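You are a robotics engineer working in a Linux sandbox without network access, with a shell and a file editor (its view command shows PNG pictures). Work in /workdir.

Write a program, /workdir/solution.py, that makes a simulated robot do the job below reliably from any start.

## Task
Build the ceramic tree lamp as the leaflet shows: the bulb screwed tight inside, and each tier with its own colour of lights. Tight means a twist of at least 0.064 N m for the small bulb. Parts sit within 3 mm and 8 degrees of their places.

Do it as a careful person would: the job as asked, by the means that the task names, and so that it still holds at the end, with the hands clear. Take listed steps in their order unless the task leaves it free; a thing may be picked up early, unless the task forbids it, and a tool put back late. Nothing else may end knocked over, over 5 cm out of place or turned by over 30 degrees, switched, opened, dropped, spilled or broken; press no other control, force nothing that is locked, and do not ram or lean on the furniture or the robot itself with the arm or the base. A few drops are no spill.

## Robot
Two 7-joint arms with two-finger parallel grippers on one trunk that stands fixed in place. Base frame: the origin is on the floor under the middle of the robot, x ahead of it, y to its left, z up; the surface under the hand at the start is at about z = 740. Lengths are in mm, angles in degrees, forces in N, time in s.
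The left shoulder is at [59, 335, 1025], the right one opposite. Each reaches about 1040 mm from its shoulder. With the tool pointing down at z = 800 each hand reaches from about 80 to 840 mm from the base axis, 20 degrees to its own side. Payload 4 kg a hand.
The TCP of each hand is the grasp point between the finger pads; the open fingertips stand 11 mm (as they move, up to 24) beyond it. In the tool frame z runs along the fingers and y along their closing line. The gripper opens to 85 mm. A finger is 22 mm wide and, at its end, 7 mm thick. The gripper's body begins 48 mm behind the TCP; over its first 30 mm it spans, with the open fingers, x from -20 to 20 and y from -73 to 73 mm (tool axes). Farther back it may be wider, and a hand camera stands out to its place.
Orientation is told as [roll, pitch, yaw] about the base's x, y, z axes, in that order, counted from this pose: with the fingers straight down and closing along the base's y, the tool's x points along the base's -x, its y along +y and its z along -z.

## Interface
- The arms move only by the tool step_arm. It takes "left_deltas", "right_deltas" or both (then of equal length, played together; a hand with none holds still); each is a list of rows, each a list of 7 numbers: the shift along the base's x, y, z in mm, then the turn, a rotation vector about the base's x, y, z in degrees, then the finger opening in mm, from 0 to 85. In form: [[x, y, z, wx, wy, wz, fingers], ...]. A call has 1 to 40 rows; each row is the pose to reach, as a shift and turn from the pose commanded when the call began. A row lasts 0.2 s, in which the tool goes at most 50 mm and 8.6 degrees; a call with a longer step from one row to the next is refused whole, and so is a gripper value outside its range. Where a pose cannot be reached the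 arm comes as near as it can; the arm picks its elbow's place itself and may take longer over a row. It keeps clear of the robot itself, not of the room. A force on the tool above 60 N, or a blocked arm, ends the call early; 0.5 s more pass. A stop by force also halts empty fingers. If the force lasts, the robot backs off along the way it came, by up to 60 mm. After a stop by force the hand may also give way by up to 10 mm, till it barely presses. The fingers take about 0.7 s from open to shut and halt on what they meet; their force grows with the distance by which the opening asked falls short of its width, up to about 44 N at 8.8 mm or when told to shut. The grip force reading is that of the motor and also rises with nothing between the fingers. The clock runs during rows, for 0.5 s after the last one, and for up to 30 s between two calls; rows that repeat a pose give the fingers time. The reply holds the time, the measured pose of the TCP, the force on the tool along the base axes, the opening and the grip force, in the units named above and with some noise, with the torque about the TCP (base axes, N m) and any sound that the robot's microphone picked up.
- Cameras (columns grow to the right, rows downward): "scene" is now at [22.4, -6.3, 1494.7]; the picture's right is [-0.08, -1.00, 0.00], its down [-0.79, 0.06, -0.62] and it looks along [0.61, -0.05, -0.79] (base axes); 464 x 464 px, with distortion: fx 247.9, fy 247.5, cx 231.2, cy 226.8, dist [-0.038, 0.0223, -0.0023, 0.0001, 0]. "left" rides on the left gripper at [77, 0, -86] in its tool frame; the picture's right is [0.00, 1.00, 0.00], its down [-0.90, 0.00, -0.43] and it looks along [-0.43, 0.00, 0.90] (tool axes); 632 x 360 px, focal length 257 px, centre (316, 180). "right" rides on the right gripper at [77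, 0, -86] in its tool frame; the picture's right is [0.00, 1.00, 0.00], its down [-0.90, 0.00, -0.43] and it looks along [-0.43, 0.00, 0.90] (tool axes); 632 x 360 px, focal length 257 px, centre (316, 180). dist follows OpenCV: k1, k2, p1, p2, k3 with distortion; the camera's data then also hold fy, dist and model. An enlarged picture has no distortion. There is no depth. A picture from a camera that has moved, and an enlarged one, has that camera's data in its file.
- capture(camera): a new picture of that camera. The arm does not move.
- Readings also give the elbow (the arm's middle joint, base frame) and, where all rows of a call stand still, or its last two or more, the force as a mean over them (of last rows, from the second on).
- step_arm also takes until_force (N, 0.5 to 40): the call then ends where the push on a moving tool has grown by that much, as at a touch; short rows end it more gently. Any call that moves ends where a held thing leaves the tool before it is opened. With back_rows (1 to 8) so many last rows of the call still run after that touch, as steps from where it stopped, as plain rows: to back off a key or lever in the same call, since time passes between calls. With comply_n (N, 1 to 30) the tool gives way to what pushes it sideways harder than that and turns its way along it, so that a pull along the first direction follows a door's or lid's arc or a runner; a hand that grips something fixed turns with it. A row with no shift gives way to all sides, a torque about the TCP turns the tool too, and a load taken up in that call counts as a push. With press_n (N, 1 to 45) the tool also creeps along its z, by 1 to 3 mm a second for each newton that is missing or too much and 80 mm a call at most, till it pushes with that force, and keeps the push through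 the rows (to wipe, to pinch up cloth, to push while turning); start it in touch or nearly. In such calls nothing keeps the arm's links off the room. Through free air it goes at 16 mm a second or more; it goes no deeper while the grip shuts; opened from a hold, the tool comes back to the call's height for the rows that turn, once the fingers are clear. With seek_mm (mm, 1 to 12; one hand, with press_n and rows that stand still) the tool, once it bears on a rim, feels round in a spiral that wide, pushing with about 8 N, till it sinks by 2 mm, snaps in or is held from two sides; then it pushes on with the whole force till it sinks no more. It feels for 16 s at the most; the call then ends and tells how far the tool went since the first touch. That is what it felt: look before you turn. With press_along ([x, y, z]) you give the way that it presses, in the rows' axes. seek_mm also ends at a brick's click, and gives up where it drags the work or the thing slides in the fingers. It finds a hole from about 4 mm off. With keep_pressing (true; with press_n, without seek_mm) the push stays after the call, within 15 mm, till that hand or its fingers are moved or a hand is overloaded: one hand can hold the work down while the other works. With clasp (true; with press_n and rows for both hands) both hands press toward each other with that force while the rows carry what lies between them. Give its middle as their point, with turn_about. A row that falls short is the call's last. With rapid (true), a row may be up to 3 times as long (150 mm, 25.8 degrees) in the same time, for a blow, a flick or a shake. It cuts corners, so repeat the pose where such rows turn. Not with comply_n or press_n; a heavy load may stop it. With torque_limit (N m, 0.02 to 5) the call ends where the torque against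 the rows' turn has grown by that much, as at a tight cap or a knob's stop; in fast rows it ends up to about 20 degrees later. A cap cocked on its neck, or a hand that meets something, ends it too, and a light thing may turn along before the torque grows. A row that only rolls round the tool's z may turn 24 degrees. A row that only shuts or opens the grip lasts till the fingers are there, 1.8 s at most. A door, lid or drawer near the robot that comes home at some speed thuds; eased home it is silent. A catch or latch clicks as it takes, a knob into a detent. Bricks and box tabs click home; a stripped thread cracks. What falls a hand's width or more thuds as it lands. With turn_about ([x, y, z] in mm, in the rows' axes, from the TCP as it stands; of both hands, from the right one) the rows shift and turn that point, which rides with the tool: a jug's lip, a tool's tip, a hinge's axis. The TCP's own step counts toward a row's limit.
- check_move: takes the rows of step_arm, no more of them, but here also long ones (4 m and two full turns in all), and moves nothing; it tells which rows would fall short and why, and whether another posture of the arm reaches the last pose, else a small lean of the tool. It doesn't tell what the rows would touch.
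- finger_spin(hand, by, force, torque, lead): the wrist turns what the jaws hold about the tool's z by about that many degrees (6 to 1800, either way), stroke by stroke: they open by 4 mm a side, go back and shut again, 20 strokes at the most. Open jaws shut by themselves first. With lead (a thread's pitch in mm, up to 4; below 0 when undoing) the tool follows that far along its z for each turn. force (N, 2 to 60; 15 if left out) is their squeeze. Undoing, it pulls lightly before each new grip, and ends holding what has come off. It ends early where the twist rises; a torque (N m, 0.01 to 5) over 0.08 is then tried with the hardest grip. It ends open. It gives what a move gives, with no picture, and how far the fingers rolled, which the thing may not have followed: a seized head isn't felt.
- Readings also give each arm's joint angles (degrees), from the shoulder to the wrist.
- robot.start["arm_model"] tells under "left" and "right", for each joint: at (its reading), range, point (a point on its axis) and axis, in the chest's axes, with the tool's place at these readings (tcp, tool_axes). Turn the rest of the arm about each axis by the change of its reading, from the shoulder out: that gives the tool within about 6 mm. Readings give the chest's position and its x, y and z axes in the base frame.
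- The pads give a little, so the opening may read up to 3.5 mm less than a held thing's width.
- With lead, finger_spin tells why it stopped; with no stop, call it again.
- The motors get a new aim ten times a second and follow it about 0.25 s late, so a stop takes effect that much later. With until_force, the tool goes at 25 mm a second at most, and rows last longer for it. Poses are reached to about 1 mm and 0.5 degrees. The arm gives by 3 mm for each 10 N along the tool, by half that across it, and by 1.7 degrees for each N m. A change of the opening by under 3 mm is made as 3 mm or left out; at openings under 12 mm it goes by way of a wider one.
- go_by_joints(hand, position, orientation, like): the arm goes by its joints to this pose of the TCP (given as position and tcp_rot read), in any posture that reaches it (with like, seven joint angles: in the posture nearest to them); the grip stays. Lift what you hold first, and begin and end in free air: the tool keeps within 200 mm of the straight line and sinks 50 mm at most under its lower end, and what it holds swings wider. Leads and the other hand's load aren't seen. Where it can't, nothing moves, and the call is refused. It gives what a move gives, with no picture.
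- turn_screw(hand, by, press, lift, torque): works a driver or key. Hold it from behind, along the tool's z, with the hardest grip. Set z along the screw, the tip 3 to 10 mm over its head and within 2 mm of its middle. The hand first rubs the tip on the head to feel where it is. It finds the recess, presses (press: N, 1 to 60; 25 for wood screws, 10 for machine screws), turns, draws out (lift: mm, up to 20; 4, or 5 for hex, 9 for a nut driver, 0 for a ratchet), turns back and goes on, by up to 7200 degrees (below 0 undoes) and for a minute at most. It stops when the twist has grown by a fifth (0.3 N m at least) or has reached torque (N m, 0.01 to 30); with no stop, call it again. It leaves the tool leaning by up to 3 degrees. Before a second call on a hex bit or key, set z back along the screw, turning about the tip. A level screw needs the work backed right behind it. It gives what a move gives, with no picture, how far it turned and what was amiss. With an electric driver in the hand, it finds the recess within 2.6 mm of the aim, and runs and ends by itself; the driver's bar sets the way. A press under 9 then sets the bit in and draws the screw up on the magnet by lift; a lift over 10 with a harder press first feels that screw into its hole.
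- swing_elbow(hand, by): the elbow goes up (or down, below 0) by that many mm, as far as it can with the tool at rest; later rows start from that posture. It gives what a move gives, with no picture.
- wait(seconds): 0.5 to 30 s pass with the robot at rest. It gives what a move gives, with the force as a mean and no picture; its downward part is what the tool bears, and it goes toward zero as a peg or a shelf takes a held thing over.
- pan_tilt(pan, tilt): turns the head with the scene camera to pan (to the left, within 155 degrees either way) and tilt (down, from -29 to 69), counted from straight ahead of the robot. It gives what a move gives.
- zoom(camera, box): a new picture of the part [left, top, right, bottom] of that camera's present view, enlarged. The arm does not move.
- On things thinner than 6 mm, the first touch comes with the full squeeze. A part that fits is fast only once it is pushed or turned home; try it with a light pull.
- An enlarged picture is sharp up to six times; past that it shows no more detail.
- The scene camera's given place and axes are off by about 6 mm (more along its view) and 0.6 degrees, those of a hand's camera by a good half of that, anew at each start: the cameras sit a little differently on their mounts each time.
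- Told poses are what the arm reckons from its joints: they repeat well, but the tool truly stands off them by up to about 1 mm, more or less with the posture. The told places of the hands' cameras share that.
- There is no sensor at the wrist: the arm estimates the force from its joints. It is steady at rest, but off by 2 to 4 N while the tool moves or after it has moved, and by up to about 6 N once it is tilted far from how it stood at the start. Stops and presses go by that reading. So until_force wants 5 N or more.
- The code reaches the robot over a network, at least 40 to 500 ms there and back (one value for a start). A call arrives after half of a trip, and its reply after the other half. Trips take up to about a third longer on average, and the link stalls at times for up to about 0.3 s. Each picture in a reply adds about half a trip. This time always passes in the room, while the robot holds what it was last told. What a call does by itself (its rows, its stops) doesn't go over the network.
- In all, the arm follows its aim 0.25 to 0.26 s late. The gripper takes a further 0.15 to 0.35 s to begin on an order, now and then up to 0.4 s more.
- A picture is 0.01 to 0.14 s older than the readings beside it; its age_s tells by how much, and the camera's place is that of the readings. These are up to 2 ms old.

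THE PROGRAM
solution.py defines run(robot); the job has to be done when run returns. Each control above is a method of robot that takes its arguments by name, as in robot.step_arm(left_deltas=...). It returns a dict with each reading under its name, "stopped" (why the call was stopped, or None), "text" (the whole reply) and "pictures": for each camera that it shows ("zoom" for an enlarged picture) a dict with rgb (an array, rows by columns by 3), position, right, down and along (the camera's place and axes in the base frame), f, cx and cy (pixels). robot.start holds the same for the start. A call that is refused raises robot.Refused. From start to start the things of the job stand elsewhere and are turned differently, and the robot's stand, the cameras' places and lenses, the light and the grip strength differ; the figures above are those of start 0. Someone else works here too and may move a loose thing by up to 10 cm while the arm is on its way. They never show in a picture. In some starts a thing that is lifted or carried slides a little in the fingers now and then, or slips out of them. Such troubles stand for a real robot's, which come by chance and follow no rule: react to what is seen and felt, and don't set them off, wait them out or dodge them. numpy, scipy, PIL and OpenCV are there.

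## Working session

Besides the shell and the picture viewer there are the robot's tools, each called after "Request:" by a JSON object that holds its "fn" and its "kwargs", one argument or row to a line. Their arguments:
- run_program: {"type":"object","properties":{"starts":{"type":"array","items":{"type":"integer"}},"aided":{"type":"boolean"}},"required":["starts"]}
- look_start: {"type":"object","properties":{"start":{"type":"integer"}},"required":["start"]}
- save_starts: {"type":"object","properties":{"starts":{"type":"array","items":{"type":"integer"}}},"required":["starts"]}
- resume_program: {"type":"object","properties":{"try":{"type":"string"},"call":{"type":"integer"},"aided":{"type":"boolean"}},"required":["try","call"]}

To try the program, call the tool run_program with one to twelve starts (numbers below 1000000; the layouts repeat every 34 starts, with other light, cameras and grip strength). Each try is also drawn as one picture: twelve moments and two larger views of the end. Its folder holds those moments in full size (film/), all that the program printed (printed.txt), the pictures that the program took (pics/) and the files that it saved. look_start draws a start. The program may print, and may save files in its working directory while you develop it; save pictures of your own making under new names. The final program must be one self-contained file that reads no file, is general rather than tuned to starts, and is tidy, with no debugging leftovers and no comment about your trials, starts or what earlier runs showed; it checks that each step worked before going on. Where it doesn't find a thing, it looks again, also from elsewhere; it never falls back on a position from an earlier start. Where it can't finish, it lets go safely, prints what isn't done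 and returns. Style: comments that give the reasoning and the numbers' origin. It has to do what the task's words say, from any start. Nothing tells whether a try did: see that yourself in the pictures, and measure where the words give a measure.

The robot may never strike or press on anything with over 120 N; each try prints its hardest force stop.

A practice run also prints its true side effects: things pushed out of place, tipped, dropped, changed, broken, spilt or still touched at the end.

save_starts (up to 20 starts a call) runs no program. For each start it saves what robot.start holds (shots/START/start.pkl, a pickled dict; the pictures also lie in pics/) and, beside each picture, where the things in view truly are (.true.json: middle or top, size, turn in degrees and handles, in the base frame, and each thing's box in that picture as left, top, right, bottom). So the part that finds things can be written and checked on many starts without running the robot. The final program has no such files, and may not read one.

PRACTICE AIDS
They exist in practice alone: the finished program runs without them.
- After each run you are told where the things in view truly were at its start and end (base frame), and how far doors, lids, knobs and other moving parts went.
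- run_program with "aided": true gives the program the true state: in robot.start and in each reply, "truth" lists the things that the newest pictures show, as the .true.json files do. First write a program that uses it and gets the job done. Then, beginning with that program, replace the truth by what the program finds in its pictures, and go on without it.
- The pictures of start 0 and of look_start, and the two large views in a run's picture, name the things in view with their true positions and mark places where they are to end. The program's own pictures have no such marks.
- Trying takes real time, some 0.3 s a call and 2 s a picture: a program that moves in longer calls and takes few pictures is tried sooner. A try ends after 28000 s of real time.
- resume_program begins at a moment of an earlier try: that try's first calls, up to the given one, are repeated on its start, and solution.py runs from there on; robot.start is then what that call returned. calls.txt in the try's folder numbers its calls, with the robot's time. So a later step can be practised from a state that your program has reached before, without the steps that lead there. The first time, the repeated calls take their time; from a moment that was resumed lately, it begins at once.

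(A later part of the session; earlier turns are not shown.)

```bash
cd /workdir/dev; cat src/f_room.py src/h_plan.py
```

```text
# ---------------------------------------------------------------- keeping clear

SPARE = np.array([0] * 6 + [4] * 2 + [6] * 6)       # kept round the hand's boxes; only the fingertips are known exactly


def lowest(pose, opening, load=None):
    """The height of the lowest point of the hand with its load."""
    hand = ((hand_boxes(round(opening)) * pose.R[2]).min(1).sum(1) + pose.p[2] - SPARE).min()
    return min(hand, (pose * load.pose)(np.vstack(load.shape.pieces))[:, 2].min()) if load else hand


def clearance(pose, opening, points, enough, load=None):
    """The least gap between the hand, with its load, and the points or the table; `enough` at the most."""
    boxes = hand_boxes(round(opening))
    gaps = [enough, lowest(pose, opening, load) - TABLE]
    x, y, z = local = pose.R.T @ points.T - (pose.p @ pose.R)[:, None]
    for group in (slice(0, 6), slice(6, 9), slice(9, None)):            # small groups have few points near them
        low, high = boxes[group, 0].min(0) - enough - 6, boxes[group, 1].max(0) + enough + 6
        near = local[:, (z > low[2]) & (z < high[2]) & (x > low[0]) & (x < high[0]) & (abs(y) < high[1])].T[:, None]
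        if len(near):
            outside = np.maximum(np.maximum(boxes[group, 0] - near, near - boxes[group, 1]), 0)
            gaps.append((np.sqrt((outside ** 2).sum(2).min(0)) - SPARE[group]).min())
    if load:
        held = pose * load.pose
        x, y, z = held.R.T @ points.T - (held.p @ held.R)[:, None]
        beside, beyond = np.sqrt(x * x + y * y) - load.shape.radius, np.maximum(-z, z - load.shape.height)
        gaps.append(math.sqrt((np.maximum(beside, 0) ** 2 + np.maximum(beyond, 0) ** 2).min()))
    return min(gaps)


def forearm_gap(arm, pose, points):
    """The gap between the forearm, 55 in radius with its joints, and the points."""
    wrist = pose.p - HAND_LENGTH * pose.R[:, 2]
    forearm = arm.elbow_for(wrist) - wrist
    near = points[points[:, 2] > min(wrist[2], wrist[2] + forearm[2]) - 80] - wrist
    along = np.clip(near @ forearm / (forearm @ forearm), 0, 1)
    return np.linalg.norm(near - along[:, None] * forearm, axis=1).min(initial=200) - 55


def is_free(arm, pose, points, gap, slack=0.0):
    """Whether the arm reaches the pose and keeps this gap there, with its fingers and load as they are."""
    return (arm.slack(pose) >= slack and clearance(pose, arm.grip, points, gap, arm.load) >= gap
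            and forearm_gap(arm, pose, points) >= 10)


def detour(arm, firsts, lasts, level, free):
    """The stops of a winding way from one of the first poses to one of the last, or None.  From both ends, a tree
    of branches grows towards random poses above that level, and towards the other tree, till the two meet."""
    def grow(tree, target):
        branch = min(tree, key=lambda branch: norm(branch[-1].p - target.p) + 100 * norm(branch[-1].R - target.R))
        tree.append(branch + list(itertools.takewhile(free, arm.between(branch[-1], target, 3)))[-1:])
        return tree[-1][-1]

    trees, random = [[[pose] for pose in poses] for poses in (firsts, lasts)], np.random.default_rng(0)
    for tree, other in (trees, trees[::-1]) * 300 if firsts and lasts else ():
        near = tree[random.integers(len(tree))][-1]
        place = np.maximum(random.normal(near.p, 70), (-math.inf, -math.inf, level))
        end = grow(tree, tool_pose(place, *random.normal(attitude(near), (40, 12, 0))))
        if grow(other, end) is end:
            stops, needed = trees[0][-1] + trees[1][-1][-2::-1], [0]
            while (i := needed[-1]) < len(stops) - 1:
                needed.append(next(j for j in range(len(stops) - 1, i, -1)
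                                   if j == i + 1 or all(map(free, arm.between(stops[i], stops[j], 3)))))
            return [stops[i] for i in needed]
    return None


def route(arm, goal, points):
    """A free way to the goal: up, across and down.  It is as low and straight as can be, so that a
    thing that slips out has not far to fall; else it bends, passes things more closely, or winds."""
    start = arm.aim
    slack = min(-2, arm.slack(start), arm.slack(goal)) - 3

    def at_level(pose, z):
        return pose.shifted(UP * max(0, z - pose.p[2]))

    def is_open(a, b, gap):
        if norm((a.p - b.p)[:2]) + norm(a.R - b.R) < 1e-6:      # straight up or down, as tight as the end is
            gap = clearance(min(a, b, key=lambda pose: pose.p[2]), arm.grip, points, gap + 2, arm.load) - 2
        return all(is_free(arm, pose, points, gap, slack) for pose in arm.between(a, b, 3))

    def legs(stops):
        return [(a, b) for a, b in itertools.pairwise([start, *stops, goal]) if norm(a.p - b.p) + norm(a.R - b.R) > 1e-6]

    def winding(gap):
        free = functools.partial(is_free, arm, points=points, gap=gap, slack=slack)
        above = [[pose for pose in (at_level(end, max(safe, end.p[2]) + rise) for rise in range(0, 120, 8))
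                  if free(pose) and is_open(end, pose, gap)] for end in (start, goal)]
        return detour(arm, *above, safe, free)

    # A loose part, 60 high at the most, may have been moved into the way unseen.
    safe = max(pose.p[2] + TABLE + 66 - lowest(pose, arm.grip, arm.load) for pose in (start, goal))
    level = max(min(start.p[2], goal.p[2]), safe)
    direct = arm.between(start, goal)
    turn, lean, _ = attitude(direct[(len(direct) - 1) // 2])
    middle = (start.p + goal.p) / 2
    bends = [(0, None)] + [(0.6 * abs(far), tool_pose(middle - far * heading(arm.outward(middle)), turn, np.clip(lean, -10, 25)))
                           for far in (70, -70, 150, -150, 240)]
    ways = [(rise + cost + 30 * (12 - gap), level + rise, bend, gap)
            for rise in range(0, 360, 16) for cost, bend in bends for gap in (12, 7)]
    for _, z, bend, gap in sorted(ways, key=lambda way: way[0]):
        stops = [at_level(pose, z) for pose in (start, bend, goal) if pose]
        if all(is_free(arm, stop, points, gap, slack) for stop in stops) and all(is_open(*leg, gap) for leg in legs(stops)):
            break
    else:
        stops = winding(12) or winding(7)
        say('  detour', stops and [np.r_[s.p, attitude(s)] for s in stops])  #D
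        if stops is None:
            raise NoWay(f'the {arm.side} arm has no free way')
    return [pose for a, b in legs(stops) for pose in (*arm.between(a, b), b)][:-1]

# ---------------------------------------------------------------- choosing grips and views

Plan = collections.namedtuple('Plan', 'cost arm thing grasp width spread')
# Where a part is to go: any of the poses, coming straight down by `rise`.  A part with a stem or a thread
# enters a dark hole, the mouth: (its height above the seated part's foot, its bore).  It may be let go `short` of the seat.
Seat = collections.namedtuple('Seat', 'poses rise mouth short', defaults=(26.0, None, 0.0))
LEANS = (0, 4, -4, 8, -8, 16, -16, 24, -24, 32, -32, 40, 48, 56)
# The fingers come down this much wider than the part, each with its cost; the last only on what has fallen already.
SPREADS = ((16.0, 0), (8.0, 1.5), (5.0, 4))
RELEASE = 9.0                       # they let go by opening this much


def upright_at(places, yaw=0.0, sides=24):
    return [standing(place, yaw + 360 * side / sides) for place in places for side in range(sides)]


def grasps(thing, lean):
    """The hand's poses that hold the part with this lean, each with the width held and a cost for being
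    shallower or less sure than the best.  Where room or reach is short, the hand can roll round a lying
    light or bulb, and take the bulb at either end of its glass, by its thread, or from end to end.
    A lying star can only be taken by its two side points."""
    pose, shape = thing.pose, thing.shape
    if thing.lying:
        along = bearing(pose.R[:, 2])
        holds = {'star': [(40.4, 40.0, 0)],
                 'bulb': [(shape.grip, shape.width, 0), (26, shape.width, 3), (49, shape.width, 4), (5, 12.6, 4)]}
        ways = [(tool_pose(pose(height * UP), along + turn, lean, roll), width, cost + abs(roll) / 6)
                for roll in ((0,) if thing.kind == 'star' else (0, -15, 15)) for turn in (0, 180)
                for height, width, cost in holds.get(thing.kind, [(shape.grip, shape.width, 0)])]
        if thing.kind == 'bulb':
            ways += [(tool_pose(thing.middle + aside * heading(along + 90), along + turn, lean), shape.height, 3 + abs(aside) / 3)
                     for turn in (90, 270) for aside in (0, -5, 5)]
    else:
        ways = [(pose * tool_pose(shape.grip * UP, 360 * side / shape.sides, lean), shape.width, 0)
                for side in range(shape.sides)]
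    for (hand, width, cost), depth in itertools.product(ways, shape.depths):
        yield hand.shifted(hand.R[:, 2] * (depth - fingertips(width))), width, cost + (shape.depths[0] - depth) / 3


def pinches(thing, lean):
    """Like grasps, for a lying light and at any angle to it: the closing pads turn it, or take it by its ends.
    A corner of each pad comes down to 2.5 over the ground, in line with the light's thick part."""
    point, along = thing.pose(17 * UP), bearing(thing.pose.R[:, 2])
    for skew in range(0, 360, 15):
        R = tool_pose(point, along + skew, lean).R
        low, high = np.sort((thing.skin - point) @ R[:, 1])[[0, -1]]
        corner = np.array([-8 * np.sign(lean) * (abs(lean) > 10), -(low + high) / 2, fingertips(high - low + 8)])
        yield Frame(point - 4.1 * UP - R @ corner, R), high - low, abs(wrap(skew, 180)) / 45


def lift(thing, grasp):
    """The first move with a part.  A fallen light may lie under a tier's edge, so it is drawn out the way the fingers came."""
    return 30 * (-grasp.R[:, 2] if thing.kind in LIGHTS and thing.lying else UP)


def strain(arm, poses, opening, points, leeway=0.0):
    """0 where the arm has ample reach and room in all these poses, more where either gets short, and
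    infinite past the limits.  Those are drawn tight for plans, and have some leeway for what is found there."""
    slack = min(arm.slack(pose) for pose in poses)
    if slack < -2 - 2 * leeway:
        return math.inf
    gap = math.inf
    for pose in poses:
        gap = min(gap, clearance(pose, opening, points, 6), forearm_gap(arm, pose, points) - 15)
        if gap < 0.7 - 0.6 * leeway:
            return math.inf
    return max(0, 12 - slack) / 6 + (6 - gap) / 2 + 4 * (slack < 1) + 4 * (gap < 1.5)


def in_sight(eye, targets, points):
    """Whether none of the points lies on the lines of sight to the targets, but for their last 12."""
    for target in np.atleast_2d(targets):
        way = unit(eye - target)
        along = points @ way - target @ way
        between = (along > 12) & (along < norm(eye - target))
        if (np.linalg.norm(points[between] - target - along[between, None] * way, axis=1) < 5).any():
            return False
    return True


def placing_cost(arm, kind, place, width, goal, seat, points, leeway=0.0):
    """The cost of setting a part down at the goal with the hand at `place`."""
    _, lean, roll = attitude(place)
    if abs(roll) > 20 or abs(lean) > 85:
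        return math.inf
    end = place.shifted(seat.short * UP)
    poses = [end, place.shifted(seat.rise * UP), end.shifted(-STANDOFF * place.R[:, 2])]
    cost = strain(arm, poses, width + RELEASE, points, leeway) + abs(lean) / 16
    if cost < math.inf and kind in LIGHTS:
        cost += 2 * (not in_sight(arm.camera(poses[1]).p, goal.p + STEM * UP, points))
        cost += arm.slack(poses[1].shifted(35 * UP)) < 0                # it can't come in over the tree
    return cost + 2 * (kind in ('star', *LIGHTS) and 12 < lean < 50)     # the part would hide its own stem


def plan_move(arms, fee, thing, seat, points, limit=math.inf, known=None, holds=grasps):
    """The cheapest way under the limit, or None, for one hand to take the part and set it into the
    seat.  fee(arm, pose) is an added cost at either end; `known` keeps the costs of placing between calls."""
    best, around = Plan(limit, *[None] * 5), np.vstack([points, thing.skin])
    known = {} if known is None else known
    for lean, arm in itertools.product(LEANS, arms):
        for grasp, width, cost in holds(thing, lean):
            cost += fee(arm, grasp) + abs(lean) / 16 + abs(wrap(attitude(grasp)[0] - arm.outward(grasp.p))) / 300
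            if cost >= best.cost:
                continue
            back = -STANDOFF * grasp.R[:, 2]
            poses = [grasp, grasp.shifted(back / 2), grasp.shifted(back), grasp.shifted(lift(thing, grasp))]
            tight, spread = math.inf, None
            for wider, risk in SPREADS[:2 + thing.lying]:
                if risk < tight and (total := risk + strain(arm, poses, width + wider, points)) < tight:
                    tight, spread = total, wider
            cost += tight
            if cost >= best.cost or clearance(grasp, width + 5, around, 1) < 1:
                continue
            hand = thing.pose.inverse() * grasp
            for goal in seat.poses:
                place = goal * hand
                key = (arm.side, *np.round(place.p), *np.round(place.R[:, 0], 1))
                if key not in known:
                    known[key] = fee(arm, place) + placing_cost(arm, thing.kind, place, width, goal, seat, points)
                if cost + known[key] < best.cost:
                    best = Plan(cost + known[key], arm, thing, grasp, width, spread)
    return best if best.arm else None


def vantages(arm, targets, points, distance):
    """Poses from which the hand's camera sees the targets from above, the best first."""
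    middle = np.mean(targets, axis=0)
    turn = attitude(arm.aim)[0]
    options = []
    for swing, lean, far, high in itertools.product(range(-150, 180, 30), (8, 22, 36), (1, 1.3, 1.7), (0.3, 0.55)):
        R = tool_pose(middle, turn + swing, lean).R
        pose = Frame(middle - R @ CAMERA(far * distance * unit(np.array([0, -high, 1.0]))), R)
        steep = angle_between(arm.camera(pose).p - middle, UP)
        options.append((abs(swing) / 90 + 4 * far + max(0, steep - 15) / 8 + norm(pose.p - arm.aim.p) / 300, pose))
    for _, pose in sorted(options, key=lambda option: option[0]):
        if is_free(arm, pose, points, 16):
            camera = arm.camera(pose)
            seen = camera.inverse()(targets)
            if np.all(np.abs(seen[:, :2] / seen[:, 2:]) < (1.15, 0.66)) and in_sight(camera.p, targets, points):
                yield pose


def peeps(arm, targets, points):
    """Poses near the present one, and turned alike, from which the camera sees the targets past the load."""
    axes = about('z', attitude(arm.aim)[0])
    fingers = skin_of(box_corners(hand_boxes(round(arm.opening))[:8]), 4)
    screen = np.vstack([arm.load.pose(arm.load.shape.skin), fingers])
    for shift in sorted(itertools.product((0, -20, 20, -40, 40), (0, -35, 35, -55, 55), (0, 20, 40)), key=norm)[1:]:
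        pose = arm.aim.shifted(axes @ shift)
        seen = arm.camera(pose).inverse()(targets)
        if (np.all(np.abs(seen[:, :2] / seen[:, 2:]) < (1.1, 0.62)) and is_free(arm, pose, points, 12, -4)
                and in_sight(arm.camera(pose).p, targets, np.vstack([points, pose(screen)]))):
            yield pose
```

```bash
cd /workdir/dev; cat src/j_put.py; cat v.py; cat t92.py
```

```text
# ---------------------------------------------------------------- setting parts down

class Setter(Taker):
    def choose_goal(self, arm, seat):
        """The seat's pose that suits the grip best."""
        points, hand = self.obstacles(), arm.load.pose.inverse()
        costs = [placing_cost(arm, arm.load.kind, goal * hand, arm.opening, goal, seat, points, leeway=1)
                 + self.fee(arm, goal * hand) + abs(wrap((goal * hand).yaw - arm.aim.yaw)) / 300 for goal in seat.poses]
        if min(costs, default=math.inf) == math.inf:
            raise NoWay(f'the {arm.load} does not reach its place in this grip')
        return seat.poses[np.argmin(costs)]

    def aim(self, arm, seat):
        """Brings the load over the seat and measures both there.  Returns the load's goal."""
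        def hover():
            return (goal * arm.load.pose.inverse()).shifted(seat.rise * UP)

        goal = self.choose_goal(arm, seat)
        say('put', arm.load, goal.p, np.array(attitude(hover())))  #D
        self.failures.append((arm, goal * arm.load.pose.inverse()))
        self.travel(arm, hover())
        self.failures.pop()
        if seat.mouth is None:
            self.check_load(arm, carried=True)
        else:
            height, bore = seat.mouth
            mouth = standing(goal.p + height * UP)
            around = mouth(circle(2 * bore.radius + 8))
            view = self.check_load(arm, carried=True, also=[around])
            view.paint(view.hidden, arm.held.pieces, 1)
            found = find_hole(view, mouth, bore, 6)
            rec('mouth', arm, view, self, [], None if found is None else found - mouth.p)  #D
            if found is None:               # the load or a finger may hide it
                found = self.peep(arm, mouth, bore, around)
                self.travel(arm, hover())
                self.check_load(arm, carried=True)
            shift, sight = found - mouth.p, mouth.p - view.camera.p
            if angle_between(sight, -UP) > 65:          # so flat a view tells only how far the mouth is to the side
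                across = heading(bearing(sight) + 90)
                shift = shift @ across * across
            goal = goal.shifted(shift)
        arm.follow(arm.line(hover(), 4))
        return goal

    def peep(self, arm, mouth, bore, around):
        """Looks for the mouth from a little aside.  If no such view can be had, the last measurement stands."""
        poses = list(itertools.islice(peeps(arm, mouth(circle(1.3 * bore.radius, count=8)), self.obstacles()), 0, 5, 4))
        for pose in poses:
            self.travel(arm, pose)
            arm.rest()
            view = arm.look(around)
            found = find_hole(view, mouth, bore, 8)
            rec('mouth2', arm, view, self, [], None if found is None else found - mouth.p)  #D
            if found is not None:
                return found
        if poses:
            raise Trouble(f'the hole for the {arm.load} is not where it was')
        return mouth.p

    def feel_home(self, arm, goal):
        """Lowers the load till it bears.  Where it stops short, it is tried again a little to each side.
        The tip is held by its round cap and may have turned in the fingers, so it is tried turned as well."""
        near, far = circle(1.7, count=6)[[0, 3, 1, 4, 2, 5]], circle(3.4, count=10)
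        turns = (5, -5, 10, -10) if arm.load.kind == 'tip' else ()
        start = 14.0
        for trial in [goal, *(goal * standing((0, 0, 0), turn) for turn in turns), *map(goal.shifted, [*near, *far])]:
            spot = trial * arm.load.pose.inverse()
            arm.follow(arm.line(spot.shifted(start * UP), 5))
            arm.step(arm.line(spot.shifted(-10 * UP), 1.0), until_force=6)
            high = arm.pose.p[2] - spot.p[2]
            say('  feel', trial.p - goal.p, wrap(trial.yaw - goal.yaw), high, arm.read('ft_force'), arm.opening)  #D
            arm.check_grip()
            if high < -8:
                raise Trouble(f'nothing bears the {arm.load} in its place')
            if high < 4.5:                  # a miss leaves it 7 or more high
                return
            start = high + 3
            arm.follow([spot.shifted(start * UP)])
        raise Stuck(f'the {arm.load} does not go home')

    def stir_home(self, arm, goal):
        """Sets a light into a tier.  That tips under less force than the arm can feel, so the stem
        is stirred round just inside the rim, to find the hole, and stops 1 short of its seat."""
        place = goal * arm.load.pose.inverse()
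        arm.follow(arm.line(place.shifted((STEM + 4) * UP), 4))
        rim = place.shifted((STEM - 2.5) * UP)
        arm.follow(arm.line(rim, 2) + [rim.shifted(offset) for offset in circle(1.3, count=6)] + [rim])
        arm.step(arm.line(place.shifted(UP), 1.5), until_force=7)
        arm.rest(); rec('deep', arm, arm.look(arm.held.surroundings), self, [arm.held], arm.pose.p - place.p, arm.read('ft_force'))  #D
        if arm.pose.p[2] - place.p[2] > 7:
            raise Stuck(f'the {arm.load} does not go home')

    def let_go(self, arm):
        """Opens the fingers a little.  Returns the part that was held."""
        thing = arm.held
        arm.fingers(min(85.0, arm.opening + RELEASE))
        arm.load = None
        return thing

    def seats_aside(self, thing, lying):
        """Where a part can wait, the roomiest places first: on bare table between the other things,
        or in the tray's free holes if it is to stand on its stem."""
        shape, points = thing.shape, self.obstacles(thing, self.tray)
        on_stem = shape.fallen is not None and not lying
        if on_stem:
            spots = self.tray.pose(np.vstack([TRAY_HOLES, TRAY_STAR_HOLE]))
            least, apart = shape.radius + 8, 40
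        else:
            points = np.vstack([points, self.tray.skin])
            spots = plane_grid(standing(self.tray.pose((0, 120, TABLE - TRAY_TOP))), 400, 12).reshape(-1, 3)
            inside = -(spots[:, :2] @ self.table[:, :2].T + self.table[:, 2]).max(1)
            spots = spots[inside > max(15, 0.6 * shape.radius)]
            least, apart = max(shape.radius, shape.height / 2) + 10, 60
        room = KDTree(points[points[:, 2] < TABLE + 80, :2]).query(spots[:, :2])[0]
        far = np.min([np.linalg.norm(spots - arm.shoulder, axis=1) for arm in self.arms], axis=0)
        chosen = []
        for i in np.argsort(0.15 * np.abs(far - 560) - np.minimum(room - least, 55)):
            if room[i] > least and len(chosen) < 6 and all(norm(spots[i] - spot) > apart for spot in chosen):
                chosen.append(spots[i])
        if on_stem:                         # the fingers of a leaning hand meet the tray a little before the part does
            return [Seat(upright_at([spot - STEM * UP], self.tray.pose.yaw), mouth=(STEM, TRAY_HOLE), short=4.0)
                    for spot in chosen]
        rest = Frame()
        if lying:                           # a round part keeps the side up that is up now
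            R = thing.pose.R
            R = about('z', -bearing(R[:, 2])) @ R if abs(thing.pose.tilt - 90) < 20 else shape.fallen
            rest = Frame(-(np.vstack(shape.pieces) @ R[2]).min() * UP - R[:, 2] * shape.height / 2, R)
        return [Seat([frame * rest for frame in upright_at([spot])]) for spot in chosen]

    def set_aside(self, arm, seat):
        goal = self.aim(arm, seat)
        self.feel_home(arm, goal.shifted(seat.short * UP))
        self.loose.append(Thing(self.let_go(arm).kind, goal))
        arm.back_off()

    def put_away(self, arm):
        """Sets the load down wherever that can be done in the present grip."""
        for lying in {'bulb': [True], 'star': [False, True], **dict.fromkeys(LIGHTS, [False, True])}.get(arm.load.kind, [False]):
            for seat in self.seats_aside(arm.held, lying):
                with contextlib.suppress(NoWay):
                    return self.set_aside(arm, seat)
        raise Trouble(f'there is no place to set the {arm.load} down')

    def plan_stopover(self, thing, seat, limit):
        """Where no one grip suits both the part and its seat, it is set down on the way and taken anew.
        Returns the plan for the first move and its seat, if either move costs less than the limit."""
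        points, known, lying = self.obstacles(thing), {}, thing.lying
        firsts = [(plan.cost, aside) for aside in self.seats_aside(thing, lying)
                  if (plan := plan_move(self.arms, self.fee, thing, aside, points, limit))]
        for _, aside in sorted(firsts, key=lambda first: first[0] > min(cost for cost, _ in firsts) + 1):
            costs = []
            for pose in aside.poses[:24 if lying else 24 // thing.shape.sides]:
                onward = plan_move(self.arms, self.fee, Thing(thing.kind, pose), seat, points,
                                   min(limit, min(costs, default=math.inf) + 1.5), known)
                costs.append(onward.cost if onward else math.inf)
            good = [pose for pose, cost in zip(aside.poses, itertools.cycle(costs)) if cost < min(costs) + 1.5]
            aside = aside._replace(poses=good)
            plan = plan_move(self.arms, self.fee, thing, aside, points, limit) if good else None
            if plan:
                return plan, aside
        return None

    def pull_out(self, thing):
        """Lays a fallen light that is too close to something for a proper grip in the open.  Tells whether that could be done."""
        for aside in self.seats_aside(thing, lying=True):
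            if norm(aside.poses[0].p - thing.pose.p) > 50:
                plan = plan_move(self.arms, self.fee, thing, aside, self.obstacles(thing), holds=pinches)
                if plan:
                    say('pull out')  #D
                    self.take(plan)
                    self.set_aside(plan.arm, aside)
                    return True
        return False

    def make_room(self, things):
        """Sets the nearest neighbour of these parts that can be moved farther from them.  Tells whether there was one."""
        def gap(other, place):
            return cdist([place[:2]], np.vstack([thing.skin[:, :2] for thing in things])).min() - other.shape.radius

        others = [other for other in self.loose if other not in things and other.kind != 'base' and gap(other, other.middle) < 60]
        for other in sorted(others, key=lambda other: gap(other, other.middle)):
            for aside in self.seats_aside(other, other.lying):
                if gap(other, aside.poses[0].p) > gap(other, other.middle) + 15:
                    plan = plan_move(self.arms, self.fee, other, aside, self.obstacles(other))
                    if plan:
                        say('make room', other, aside.poses[0].p, gap(other, aside.poses[0].p))  #D
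                        self.take(plan)
                        self.set_aside(plan.arm, aside)
                        return True
        return False

    def bring(self, kind, seat, lying):
        """Takes one of the standing or lying parts of this kind in a grip that suits the seat.  Returns the arm."""
        for _ in range(4):
            things = [thing for thing in self.loose if thing.kind == kind and thing.lying == lying]
            best = None
            for thing in sorted(things, key=lambda thing: norm(thing.middle - seat.poses[0].p)):
                best = plan_move(self.arms, self.fee, thing, seat, self.obstacles(thing),
                                 best.cost if best else math.inf) or best
            # Turning a part upright costs about 7 at best.  A stopover has to be plainly better.
            limit = best.cost - 2.5 if best else math.inf
            ways = (self.plan_stopover(thing, seat, limit) for thing in things if limit > 4 + 5 * lying)
            stopover = next(filter(None, ways), None)
            if stopover:
                say('stopover; direct', best and best.cost)  #D
                self.take(stopover[0])
                self.set_aside(stopover[0].arm, stopover[1])
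            elif best:
                self.take(best)
                return best.arm
            elif not (things and (lying and kind in LIGHTS and any(map(self.pull_out, things)) or self.make_room(things))):
                break
        raise Trouble(f'no hand can bring the {Thing(kind, None)} to its place')

    def fetch(self, kind, seat):
        """Takes a part of this kind for the seat.  Returns the arm.  Fallen lights and a
        fallen star are first stood up in the tray, where there is room for a leaning hand."""
        things = self.at_hand(kind)
        if kind != 'bulb' and all(thing.lying for thing in things):
            holes = self.seats_aside(things[0], lying=False)
            holes = holes[0]._replace(poses=[pose for hole in holes[:3] for pose in hole.poses])
            self.set_aside(self.bring(kind, holes, lying=True), holes)
        return self.bring(kind, seat, lying=kind == 'bulb')
import sys,pickle,json,glob; sys.path.insert(0,'/workdir/dev')
from PIL import Image
for _f in sorted(glob.glob('/workdir/dev/src/*.py')): exec(compile(open(_f).read(),_f,'exec'))
np.set_printoptions(precision=2,suppress=True,linewidth=200)
def load(f,fix=None):
    p=json.load(open(f.replace('.png','.json'))); p['rgb']=np.array(Image.open(f).convert('RGB')); return View(p,fix or Frame())
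def show(ims,cols=3,w=None,out='/workdir/dev/z.png'):
    a=[]
    for x in ims:
        x=np.asarray(x)
        if x.dtype!=np.uint8: x=(np.clip(x,0,1)*255).astype(np.uint8) if x.max()<=1.5 else np.clip(x,0,255).astype(np.uint8)
        x=Image.fromarray(x).convert('RGB')
        a.append(x.resize((w,int(x.height*w/x.width)),Image.LANCZOS) if w else x)
    w=max(x.width for x in a); h=max(x.height for x in a); W=Image.new('RGB',(w*min(cols,len(a)),h*((len(a)+cols-1)//cols)))
    for i,x in enumerate(a): W.paste(x,((i%cols)*w,(i//cols)*h))
    W.save(out)
def overlay(v,pieces,im=None,col=(255,0,255)):
    im=v.rgb.copy() if im is None else im
    for pc in pieces: cv2.polylines(im,[cv2.convexHull((v.project(pc)*16).astype(np.int32))],True,col,1,cv2.LINE_AA,4)
    return im
def offline(view,white=None):
    B=Bench.__new__(Bench); B.loose=[];B.tree=[];B.arms=[]; B.centre=view.at_height(view.size/2,790); view.white=white_of(view.rgb) if white is None else white; B.take_in_fixtures(view); return B
class FakeArm(Arm):
    def __init__(s,side):
        s.side=side; s.sign=1 if side=='left' else -1; s.shoulder=np.array([59.,335*s.sign,1025]); s.fix=Frame(); s.grip=40; s.load=None; s.white=1
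def offline(view,white=None):
    B=Worker.__new__(Worker); B.loose=[];B.tree=[];B.arms=[FakeArm('left'),FakeArm('right')]; B.busy=None; B.centre=view.at_height(view.size/2,790); view.white=white_of(view.rgb) if white is None else white; B.take_in_fixtures(view); B.survey(view)
    B.table=ConvexHull(np.vstack([B.leaflet[:2],*B.tray.pieces,*(t.pose.p for t in B.loose)])[:,:2]).equations; return B
def dplan(p):
    if p is None: return 'NONE'
    pl=p.goal*(p.thing.pose.inverse()*p.grasp); a=attitude(p.grasp); b=attitude(pl); return f"{p.thing.kind[:3]}:{p.arm.side[0]}{p.cost:.1f} w{p.width:.0f}+{p.spread:.0f} t{wrap(a[0]-p.arm.outward(p.grasp.p)):.0f} l{a[1]:.0f} > t{wrap(b[0]-p.arm.outward(pl.p)):.0f} l{b[1]:.0f}"
def layout(s):
    d=pickle.load(open(f'/workdir/dev/lay{s}.pkl','rb')); B=Worker.__new__(Worker); B.tree=[]; B.arms=[FakeArm('left'),FakeArm('right')]; B.busy=None
    B.loose=[Thing(k,Frame(p,R)) for k,p,R in d['loose']]; B.tray=Thing('tray',Frame(*d['tray'])); B.leaflet,B.backdrop,B.table,B.centre=d['leaflet'],d['backdrop'],d['table'],d['centre']; return B
def records(run):
    for d in pickle.load(open(f'/workdir/runs/{run}/data.pkl','rb')):
        v=View(d['view'],Frame(*d['fix']),d['white']); v.tag=d['tag']; v.hand=Frame(*d['hand']); v.opening=d['opening']
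        v.load=d['load'] and Thing(d['load'][0],Frame(*d['load'][1:])); v.held=v.load and Thing(v.load.kind,v.hand*v.load.pose); v.tree=[Thing(k,Frame(p,R)) for k,p,R in d['tree']]
        v.paint(v.hidden,v.hand(box_corners(hand_boxes(round(v.opening))[:8])),1,wider=0.012*v.f)
        yield v
def crop(v,im,pts,size=(200,300)):
    uv=v.project(pts); m=(uv.min(0)+uv.max(0))/2; s=size[1]/np.ptp(uv[:,1])
    return cv2.warpAffine(im,np.array([[s,0,size[0]/2-s*m[0]],[0,s,size[1]/2-s*m[1]]]),size)
def unpack(t): return t and Thing(t[0],Frame(t[1],t[2]))
def recs(run,which=None):
    D=pickle.load(open(f'/workdir/runs/{run}/recs.pkl','rb'))
    for d in D['recs']:
        if which is not None and d['n'] not in which and d['tag'] not in which: continue
        v=View(dict(d['view'],rgb=np.array(Image.open(f"/workdir/runs/{run}/rec/{d['n']}.jpg"))),white=d['white']); v.camera=Frame(*d['camera'])
        v.n,v.tag,v.info,v.opening,v.side,v.run=d['n'],d['tag'],d['info'],d['opening'],d['side'],run
        v.things=[unpack(t) for t in d['things']]; v.load=unpack(d['load'])
        B=Builder.__new__(Builder); B.arms=[FakeArm('left'),FakeArm('right')]; B.failures=[]; B.busy=None; B.hazard=np.zeros((0,3))
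        B.tree,B.loose,B.tray=[unpack(t) for t in d['tree']],[unpack(t) for t in d['loose']],unpack(d['tray'])
        for k in ('leaflet','backdrop','table','centre','colours','switch'): setattr(B,k,D[k])
        v.B=B
        if d['hand']:
            v.hand=Frame(*d['hand']); v.paint(v.hidden,v.hand(box_corners(hand_boxes(round(v.opening))[:8])),1,wider=0.012*v.f)
            v.arm=B.busy=B.arms[d['side']=='right']; v.arm.aim=v.hand; v.arm.load=v.load; v.arm.grip=0 if v.load else v.opening; v.arm.fix=(v.hand*CAMERA).inverse()*v.camera
        yield v
def rec(*a): pass
def say(*a): print(*a)
def drawn(v,things=None):
    im=overlay(v,[p for t in (v.things if things is None else things) for p in t.pieces if (t.middle-v.camera.p)@v.camera.R[:,2]>40])
    cv2.putText(im,f'{v.run} #{v.n} {v.tag}',(4,16),0,.55,(255,255,255),2); cv2.putText(im,f'{v.run} #{v.n} {v.tag}',(4,16),0,.55,(0,0,0)); return im
def pic(f):
    p=json.load(open(f.replace('.png','.json'))); p['rgb']=np.array(Image.open(f).convert('RGB')); return p
def mosaic(run,nth=0):
    fs=sorted(glob.glob(f'/workdir/runs/{run}/pics/*.png')); i=[k for k,f in enumerate(fs) if f.endswith('scene.png')][1+nth]
    tiles=[pic(f) for f in fs[i+1:i+10]]; first,width=tiles[0],len(tiles[0]['rgb']); margin=int(.9*width)
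    large=View(dict(first,rgb=np.zeros((width+2*margin,)*2+(3,),np.uint8),cx=first['cx']+margin,cy=first['cy']+margin),white=white_of(pic(fs[2])['rgb']))
    for tile in map(View,tiles[::-1]):
        ratio=large.f/tile.f; cv2.warpAffine(tile.rgb,np.c_[ratio*np.eye(2),large.middle-ratio*tile.middle],tuple(large.size),large.rgb,borderMode=cv2.BORDER_TRANSPARENT)
    return large
from mos import *
import v as V
rows={}
def amounts(view,corners):
    def amount(colour, step):
        row, column = divmod(step - 1, 4)
        across, down = np.meshgrid(0.02 + 0.24 * (column + np.linspace(0.1, 0.98, 80)), 0.105 + 0.29 * (row + np.linspace(0, 0.6, 50)))
        points = corners[3] + across[..., None] * (corners[2] - corners[3]) + down[..., None] * (corners[0] - corners[3])
        return int(view.sample(masks[colour], points).sum())
    masks = {colour: view.mask(colour) for colour in LIGHTS}
    return [amount(c,s) for s in (4,6,8) for c in LIGHTS]
for run,v in mosaics():
    c=find_leaflet(v)
    if c is None: print(run,None,V.__dict__.get('AMISS')); continue
    rows[run]=np.r_[dims(c),V.AMISS,amounts(v,c)]
    if read_colours(v,c)!=LIGHTS: print(run,read_colours(v,c))
D=np.array(list(rows.values())); np.set_printoptions(precision=0); print(np.percentile(D,[0,2,10,50,90,98,100],axis=0))
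for r,d in rows.items():
    if d[6]>16: print(r,d)
```

```bash
cd /workdir/dev; cat src/k_build.py
```

```text
# ---------------------------------------------------------------- building the lamp

class Builder(Setter):
    def __init__(self, robot):
        super().__init__(robot)
        self.measured = False               # whether a hand has measured the lamp where it stands now
        self.switch = None                  # the way that the switch faces, counted from the base's x axis
        self.screwed = 0.0                  # how far the bulb has been turned
        self.tight = False

    def part(self, kind):
        return next(thing for thing in self.tree if thing.kind == kind)

    def steps_left(self):
        """The parts that are not on the lamp yet, in the leaflet's order."""
        kinds = ['base', 'bulb', *(kind for tier, colour in zip(TIERS, self.colours or LIGHTS)
                                   for kind in (tier, *[colour] * 4)), 'tip', 'star']
        for thing in self.tree:
            kinds.remove(thing.kind)
        return kinds

    def seat_for(self, kind):
        base = self.part('base').pose
        if kind == 'bulb':                  # it stands 9 deep in the socket before its thread bites
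            return Seat(upright_at([base(37 * UP)]), mouth=(9.0, SOCKET))
        if kind == 'star':                  # on the leaflet it faces the way that the switch does
            return Seat(upright_at([self.part('tip').pose((42 - STEM) * UP)], base.yaw + self.switch + 90, 2),
                        mouth=(STEM, CAP_HOLE))
        if kind in LIGHTS:
            tier = self.part(TIERS[self.colours.index(kind)])
            places = [place for place in tier.pose(tier.shape.sockets - STEM * UP)
                      if all(norm(place - thing.pose.p) > 10 for thing in self.tree)]
            return Seat(upright_at(places), mouth=(STEM - CHAMFER, HOLE))
        stack = ('base', *TIERS, 'tip')
        below = self.part(stack[stack.index(kind) - 1])
        # Each collar has 2 degrees of play, which is not to add up.  The large tier comes down over the bulb.
        yaw = below.pose.yaw + np.clip(wrap(base.yaw - below.pose.yaw, 90), -1, 1)
        return Seat(upright_at([below.pose(below.shape.shoulder * UP)], yaw, 4), 68.0 if kind == 'large' else 26.0)

    # ---- the base and the bulb

    def move_base(self, pose):
        base, *bulb = self.tree
        base.pose = pose
        for thing in bulb:
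            thing.pose = standing((*pose.p[:2], thing.pose.p[2]))

    def measure_base(self):
        """The base stays where it stands.  It may turn along as the bulb gets tight, so its switch is looked for after that."""
        if not self.tree:
            self.tree.append(self.at_hand('base')[0])
            self.loose.remove(self.tree[0])
        base = self.part('base')
        arm = self.nearest_arm(base.pose(90 * UP))
        view = self.look_at(arm, base.pose(circle(23, 46, 4)), base.skin)
        pose = fit_base(view, base.pose, 25)
        rec('base', arm, view, self, self.tree, pose and pose.p, pose and pose.yaw)  #D
        if pose is None:
            raise Trouble('the base is not where it was')
        self.move_base(pose)
        if self.tight:
            self.switch = self.find_switch(arm, base)
            say('switch', wrap(self.tree[0].pose.yaw + self.switch))  #D
        self.measured = True

    def follow_base(self, view):
        """Till the first tier is on, the base may be moved like any loose thing."""
        built, self.tree = self.tree, []
        found = self.strangers(view, 'white', ['base'])
        self.tree = built
        if found and norm(found[0].pose.p - built[0].pose.p) > 4:
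            self.move_base(found[0].pose)
            self.measured = False

    def find_switch(self, arm, base):
        """The switch is in line with one side of the boss.  The head sees the near sides, a hand the others."""
        def look(view):
            for way in list(unknown):
                side = standing(base.pose.p, base.pose.yaw + way)
                if in_sight(view.camera.p, side((62, 0, 10)), self.obstacles(base)):
                    seen = shows_switch(view, side)
                    if seen is not None:
                        unknown[:] = [way] if seen else [other for other in unknown if other != way]
                    if seen:
                        return

        unknown = [0, 90, 180, 270]
        look(self.head_look(base.surroundings))
        for skip, way in itertools.product((0, 1), list(unknown)):
            if len(unknown) > 1 and way in unknown:
                side = standing(base.pose.p, base.pose.yaw + way)
                with contextlib.suppress(NoWay):
                    look(self.look_at(arm, side([(135, 0, 10)]), side(circle(30, 10, x=62)), skip=skip))
        if len({way % 180 for way in unknown}) != 1:
            raise Trouble('the switch on the base is not in sight')
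        return unknown[0]

    def screw_tight(self):
        """Turns the bulb till the twist rises to 0.1 N m twice running: that is well over the 0.064 asked
        for, and under the 0.15 that the base's friction on the table holds.  The thread has a pitch
        of 2.7 and is about 880 degrees long.  Its end is met in short strokes, as a stop takes effect
        late; a bulb that jams much sooner is cocked, and is set anew."""
        bulb = self.part('bulb')
        place = bulb.pose((29 + fingertips(bulb.shape.width)) * UP)
        arm = self.nearest_arm(place)
        if arm.white is None:
            self.calibrate(arm)
        arm.grip = bulb.shape.width + 20
        grasp = tool_pose(place, arm.outward(place))
        self.travel(arm, grasp.shifted(STANDOFF * UP))
        if arm.step(arm.line(grasp, 4), until_force=10):
            arm.back_off()
            raise Trouble('the fingers met something on their way to the bulb')
        arm.fingers(0.0)
        if abs(arm.opening - bulb.shape.width) > 4:
            arm.fingers(bulb.shape.width + 20)
            arm.back_off()
            self.tree.remove(bulb)
            raise Trouble('the bulb is not in its socket')
        stops = 0
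        while stops < 2 and self.screwed < 1500:
            by = float(np.clip(820 - self.screwed, 12, 360)) if not stops else 12
            reply = self.link.call('finger_spin', hand=arm.side, by=by, force=15, torque=0.1, lead=2.7)
            say('  spin', arm.pose.p, arm.pose.yaw, reply['fingers rolled'], reply['stopped'])  #D
            stops = stops + 1 if 'twist' in (reply['stopped'] or '') else 0
            self.screwed += max(10, abs(reply['fingers rolled']))
        if stops < 2 or self.screwed < 650:
            self.unscrew(arm)
            raise Stuck('the bulb does not run true in its thread')
        self.tight, self.measured = True, False
        bulb.pose = bulb.pose.shifted(-7 * UP)
        arm.aim = arm.pose
        arm.fingers(bulb.shape.width + 20)
        arm.back_off()
        arm.unwind(0)

    def unscrew(self, arm):
        """Ends with the bulb in the fingers, over its socket."""
        bulb = self.part('bulb')
        self.link.call('finger_spin', hand=arm.side, by=-min(self.screwed, 1000) - 180, force=15, lead=-2.7)
        say('  unscrew', txt(self))  #D
        self.screwed, arm.aim = 0.0, arm.pose
        arm.fingers(0.0)
        self.tree.remove(bulb)
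        arm.load = Thing('bulb', arm.pose.inverse() * standing(arm.pose.p - (29 + fingertips(bulb.shape.width)) * UP))
        arm.step(arm.line(arm.aim.shifted(20 * UP), 2), until_force=5)

    # ---- the other parts

    def measure_lamp(self):
        """The lamp may have been nudged.  The lights and the empty sockets of its top tier show how far."""
        self.measured = True
        tier = [thing for thing in self.tree if thing.kind in TIERS][-1]
        lights = [thing for thing in self.tree if thing.kind == self.colours[TIERS.index(tier.kind)]]
        places, depth, pairs = tier.pose(tier.shape.sockets - STEM * UP), (STEM - CHAMFER) * UP, []
        tops = places + SHAPES['red'].height * UP
        try:
            view = self.look_at(self.nearest_arm(tier.pose(90 * UP)), tops, np.vstack([tier.surroundings, tops]))
        except NoWay:
            return
        for light in lights:
            fitted, overlap = fit_on_level(view, self.mask_for(view, light.kind, light), light)
            if overlap > 0.7:
                pairs.append((min(places, key=lambda place: norm(place - fitted.pose.p)), fitted.pose.p))
        for place in places:
            empty = all(norm(light.pose.p - place) > 15 for light in lights)
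            if empty and (hole := find_hole(view, standing(place + depth), HOLE, 12)) is not None:
                pairs.append((place, hole - depth))
        rec('lamp', self.busy, view, self, self.tree, [b - a for a, b in pairs])  #D
        if len(pairs) >= 3:
            before, now = np.array(pairs).transpose(1, 0, 2)
            move = level_move(before, now)
            if np.abs(move(before) - now).max() < 1.2 < np.abs(move(before) - before).max():    # more than the lights' play
                say('nudged', move(tier.pose.p) - tier.pose.p, move.yaw)  #D
                for thing in self.tree:
                    thing.pose = move * thing.pose
                for light in lights:
                    light.pose = standing(min(move(places), key=lambda place: norm(place - light.pose.p)))

    def add(self, kind):
        """Fetches a part, unless it is in a hand already, sets it on the lamp and checks it there."""
        seat = self.seat_for(kind)
        arm = self.busy if self.busy and self.busy.load else self.fetch(kind, seat)
        goal = self.aim(arm, seat)
        (self.stir_home if kind in LIGHTS else self.feel_home)(arm, goal)
        self.tree.append(Thing(self.let_go(arm).kind, goal))
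        if kind in LIGHTS and all(norm(goal.p - pose.p) > 2.5 for pose in seat.poses):      # its hole was off its place
            self.measured = False
        arm.back_off()
        self.check(arm, self.tree[-1])

    def check(self, arm, thing):
        """Takes a part off the lamp's list again, and raises Trouble, unless it is seen in its place."""
        if thing.kind == 'bulb':            # it hides the socket; its turning will show more
            mouth = self.part('base').pose * Frame(46 * UP)
            view = self.look_at(arm, [thing.pose(59 * UP)], mouth(circle(40)))
            rec('socket', arm, view, self, [thing], find_hole(view, mouth, SOCKET, 4))  #D
            if find_hole(view, mouth, SOCKET, 4) is not None:
                self.tree.remove(thing)
                raise Trouble('the bulb is not in its socket')
        else:
            (self.check_ornament if thing.shape.holes is None else self.check_tier)(arm, thing)

    def check_ornament(self, arm, thing):
        """Makes sure that a light or the star stands in its place, if need be from a second side."""
        def shows(view):
            fitted, overlap = fit_on_level(view, self.mask_for(view, thing.shape.colour, thing), thing)
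            _, fit = fit_by_edges(view, thing, np.eye(3), [(-2.4, 2.4)] * 2 + [(0, 0)] * 4)
            rec('placed', arm, view, self, [Thing(thing.kind, _)], overlap, fit, _.p - thing.pose.p, fitted.pose.p - thing.pose.p)  #D
            return overlap > 0.6 and norm(fitted.pose.p - thing.pose.p) < 3.5 or fit > 0.6

        arm.rest()
        if not (shows(arm.look(thing.surroundings)) or shows(self.look_at(arm, [thing.middle], thing.surroundings, skip=1))):
            self.tree.remove(thing)
            raise Trouble(f'the {thing} is not in its place')

    def check_tier(self, arm, thing):
        """Measures a tier or the tip from above.  One that sits high or aslant counts as loose again."""
        view = self.look_at(arm, thing.pose(thing.shape.holes), thing.skin)
        pose, count = fit_by_holes([view], thing, np.eye(3), np.array([5.0, 5, 5, 3, 3, 5]))
        exact = fit_exactly(view, thing, 6)
        rec('seated', arm, view, self, [Thing(thing.kind, pose)], count, pose.p - thing.pose.p, pose.tilt, exact and exact.p - thing.pose.p, exact and wrap(exact.yaw - thing.pose.yaw, 90))  #D
        if exact is None or abs(pose.p[2] - thing.pose.p[2]) > 4 or pose.tilt > 4:
            self.tree.remove(thing)
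            if count:
                self.loose.append(Thing(thing.kind, pose))
            raise Trouble(f'the {thing} does not sit in its place')
        thing.pose = standing(exact.p, exact.yaw if thing.kind in TIERS else thing.pose.yaw)

    def inspect(self):
        """A last look, for a light that has come out again."""
        view = self.overview()
        rec('end', None, view, self, [], [str(t) for t in self.tree if t.kind in LIGHTS and self.is_gone(view, t)])  #D
        self.tree = [thing for thing in self.tree if thing.kind not in LIGHTS or not self.is_gone(view, thing)]
        if self.steps_left():
            raise Trouble('a light is missing from the lamp')

    # ---- the whole job

    def advance(self, tries):
        """Does what is due next, for which so many tries have failed."""
        if self.table is None:
            self.take_stock(aside=8 * tries * (-1) ** tries)
            say('ready', self.colours, [str(t) for t in self.loose if t.pose.tilt > 20], len(self.loose))  #D
        elif not self.measured:
            (self.measure_lamp if len(self.tree) > 2 else self.measure_base)()
        elif 'bulb' not in self.steps_left() and not self.tight:
            self.screw_tight()
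        elif self.steps_left():
            self.add(self.steps_left()[0])
        if not self.steps_left():
            self.inspect()

    def follow_fall(self, arm):
        """A part that slips out over its seat may drop right into it, and a tier may come to lean on anything."""
        lost, arm.lost = arm.lost, None
        arm.rest(2)
        arm.step(arm.line(arm.aim.shifted(40 * UP), 10))
        pose = self.find_tier(arm, lost) if lost.kind in TIERS else lost.pose
        if pose is None:
            if norm((lost.pose.p - self.tree[0].pose.p)[:2]) < 250:
                self.hazard = self.tree[0].pose(skin_of([lathe((0, 100), (lost.pose.p[2] + 75 - TABLE, 100))], 10))
            return
        goals = self.seat_for(lost.kind).poses if lost.kind == self.steps_left()[0] else []
        goal = min(goals, key=lambda goal: norm(goal.p - pose.p) + norm(goal.R - pose.R), default=None)
        if goal and norm((goal.p - pose.p)[:2]) < 6 and (lost.kind not in TIERS or pose.p[2] < goal.p[2] + 4):
            self.tree.append(Thing(lost.kind, goal))
            self.check(arm, self.tree[-1])
        elif lost.kind in TIERS:
            self.loose.append(Thing(lost.kind, standing((*pose.p[:2], TABLE), pose.yaw) if pose.p[2] < TABLE + 3 else pose))

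    def recover(self, trouble, tries):
        """A part in the hand gets a second try as it is held; then it is set down.
        After that, and after any other surprise, the whole table is looked at anew."""
        arm = self.busy
        if arm and arm.lost:
            self.follow_fall(arm)
        if arm and arm.is_tangled():
            arm.unwind(max(thing.skin[:, 2].max() for thing in (self.tray, *self.tree)) + 130)
        if arm and arm.load:
            arm.rest()
            arm.check_grip()
            if isinstance(trouble, Stuck) and arm.load.kind == 'tip':       # its square is hard to see
                arm.load.pose = arm.load.pose * standing((0, 0, 0), 45)
            if tries % 2 and not isinstance(trouble, NoWay):
                return
            self.put_away(arm)
        if self.table is not None and not (isinstance(trouble, NoWay) and tries % 2):
            view = self.overview()
            if self.tree and not (len(self.hazard) or any(thing.aslant for thing in self.loose)):
                if len(self.tree) > 2:
                    self.measured = False
                else:
                    self.follow_base(view)
            self.survey(view)

    def build(self):
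        """Goes through the steps.  The tenth trouble in a row without getting further ends the job."""
        self.clear_the_view()
        trouble, tries, furthest = None, 0, 0
        while self.steps_left():
            try:
                if trouble:
                    self.recover(trouble, tries)
                checkpoint(self)  #D
                self.advance(tries)
                trouble = None
            except Trouble as new:
                trouble, tries = new, tries + 1
                if tries == 10:
                    raise
                print(f'Trying again: {trouble}.')
                say('TROUBLE', self.busy and (self.busy.pose.p, self.busy.opening))  #D
            done = (self.table is not None) + len(self.tree) + self.tight
            if not trouble and done > furthest:
                furthest, tries, self.failures = done, 0, []

    def retire(self):
        """Sets down what is held and takes the hand away, as far as that can be done."""
        with contextlib.suppress(Trouble):
            if self.busy and self.busy.load:
                self.put_away(self.busy)
            self.park()


def run(robot):
    begin(robot)  #D
    if RESUME: Builder.__init__ = lambda s, r: None  #D
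    builder = Builder(robot)
    if RESUME: builder = resumed(robot)  #D
    try:
        builder.build()
        print('The lamp is built.')
    except Trouble as trouble:
        builder.retire()
        left = [str(Thing(kind, None)) for kind in builder.steps_left()]
        print(f'Given up: {trouble}.  Not on the lamp: {", ".join(left)}.')
        if not builder.tight:
            print('The bulb is not tight.')
    finish(builder)  #D
```

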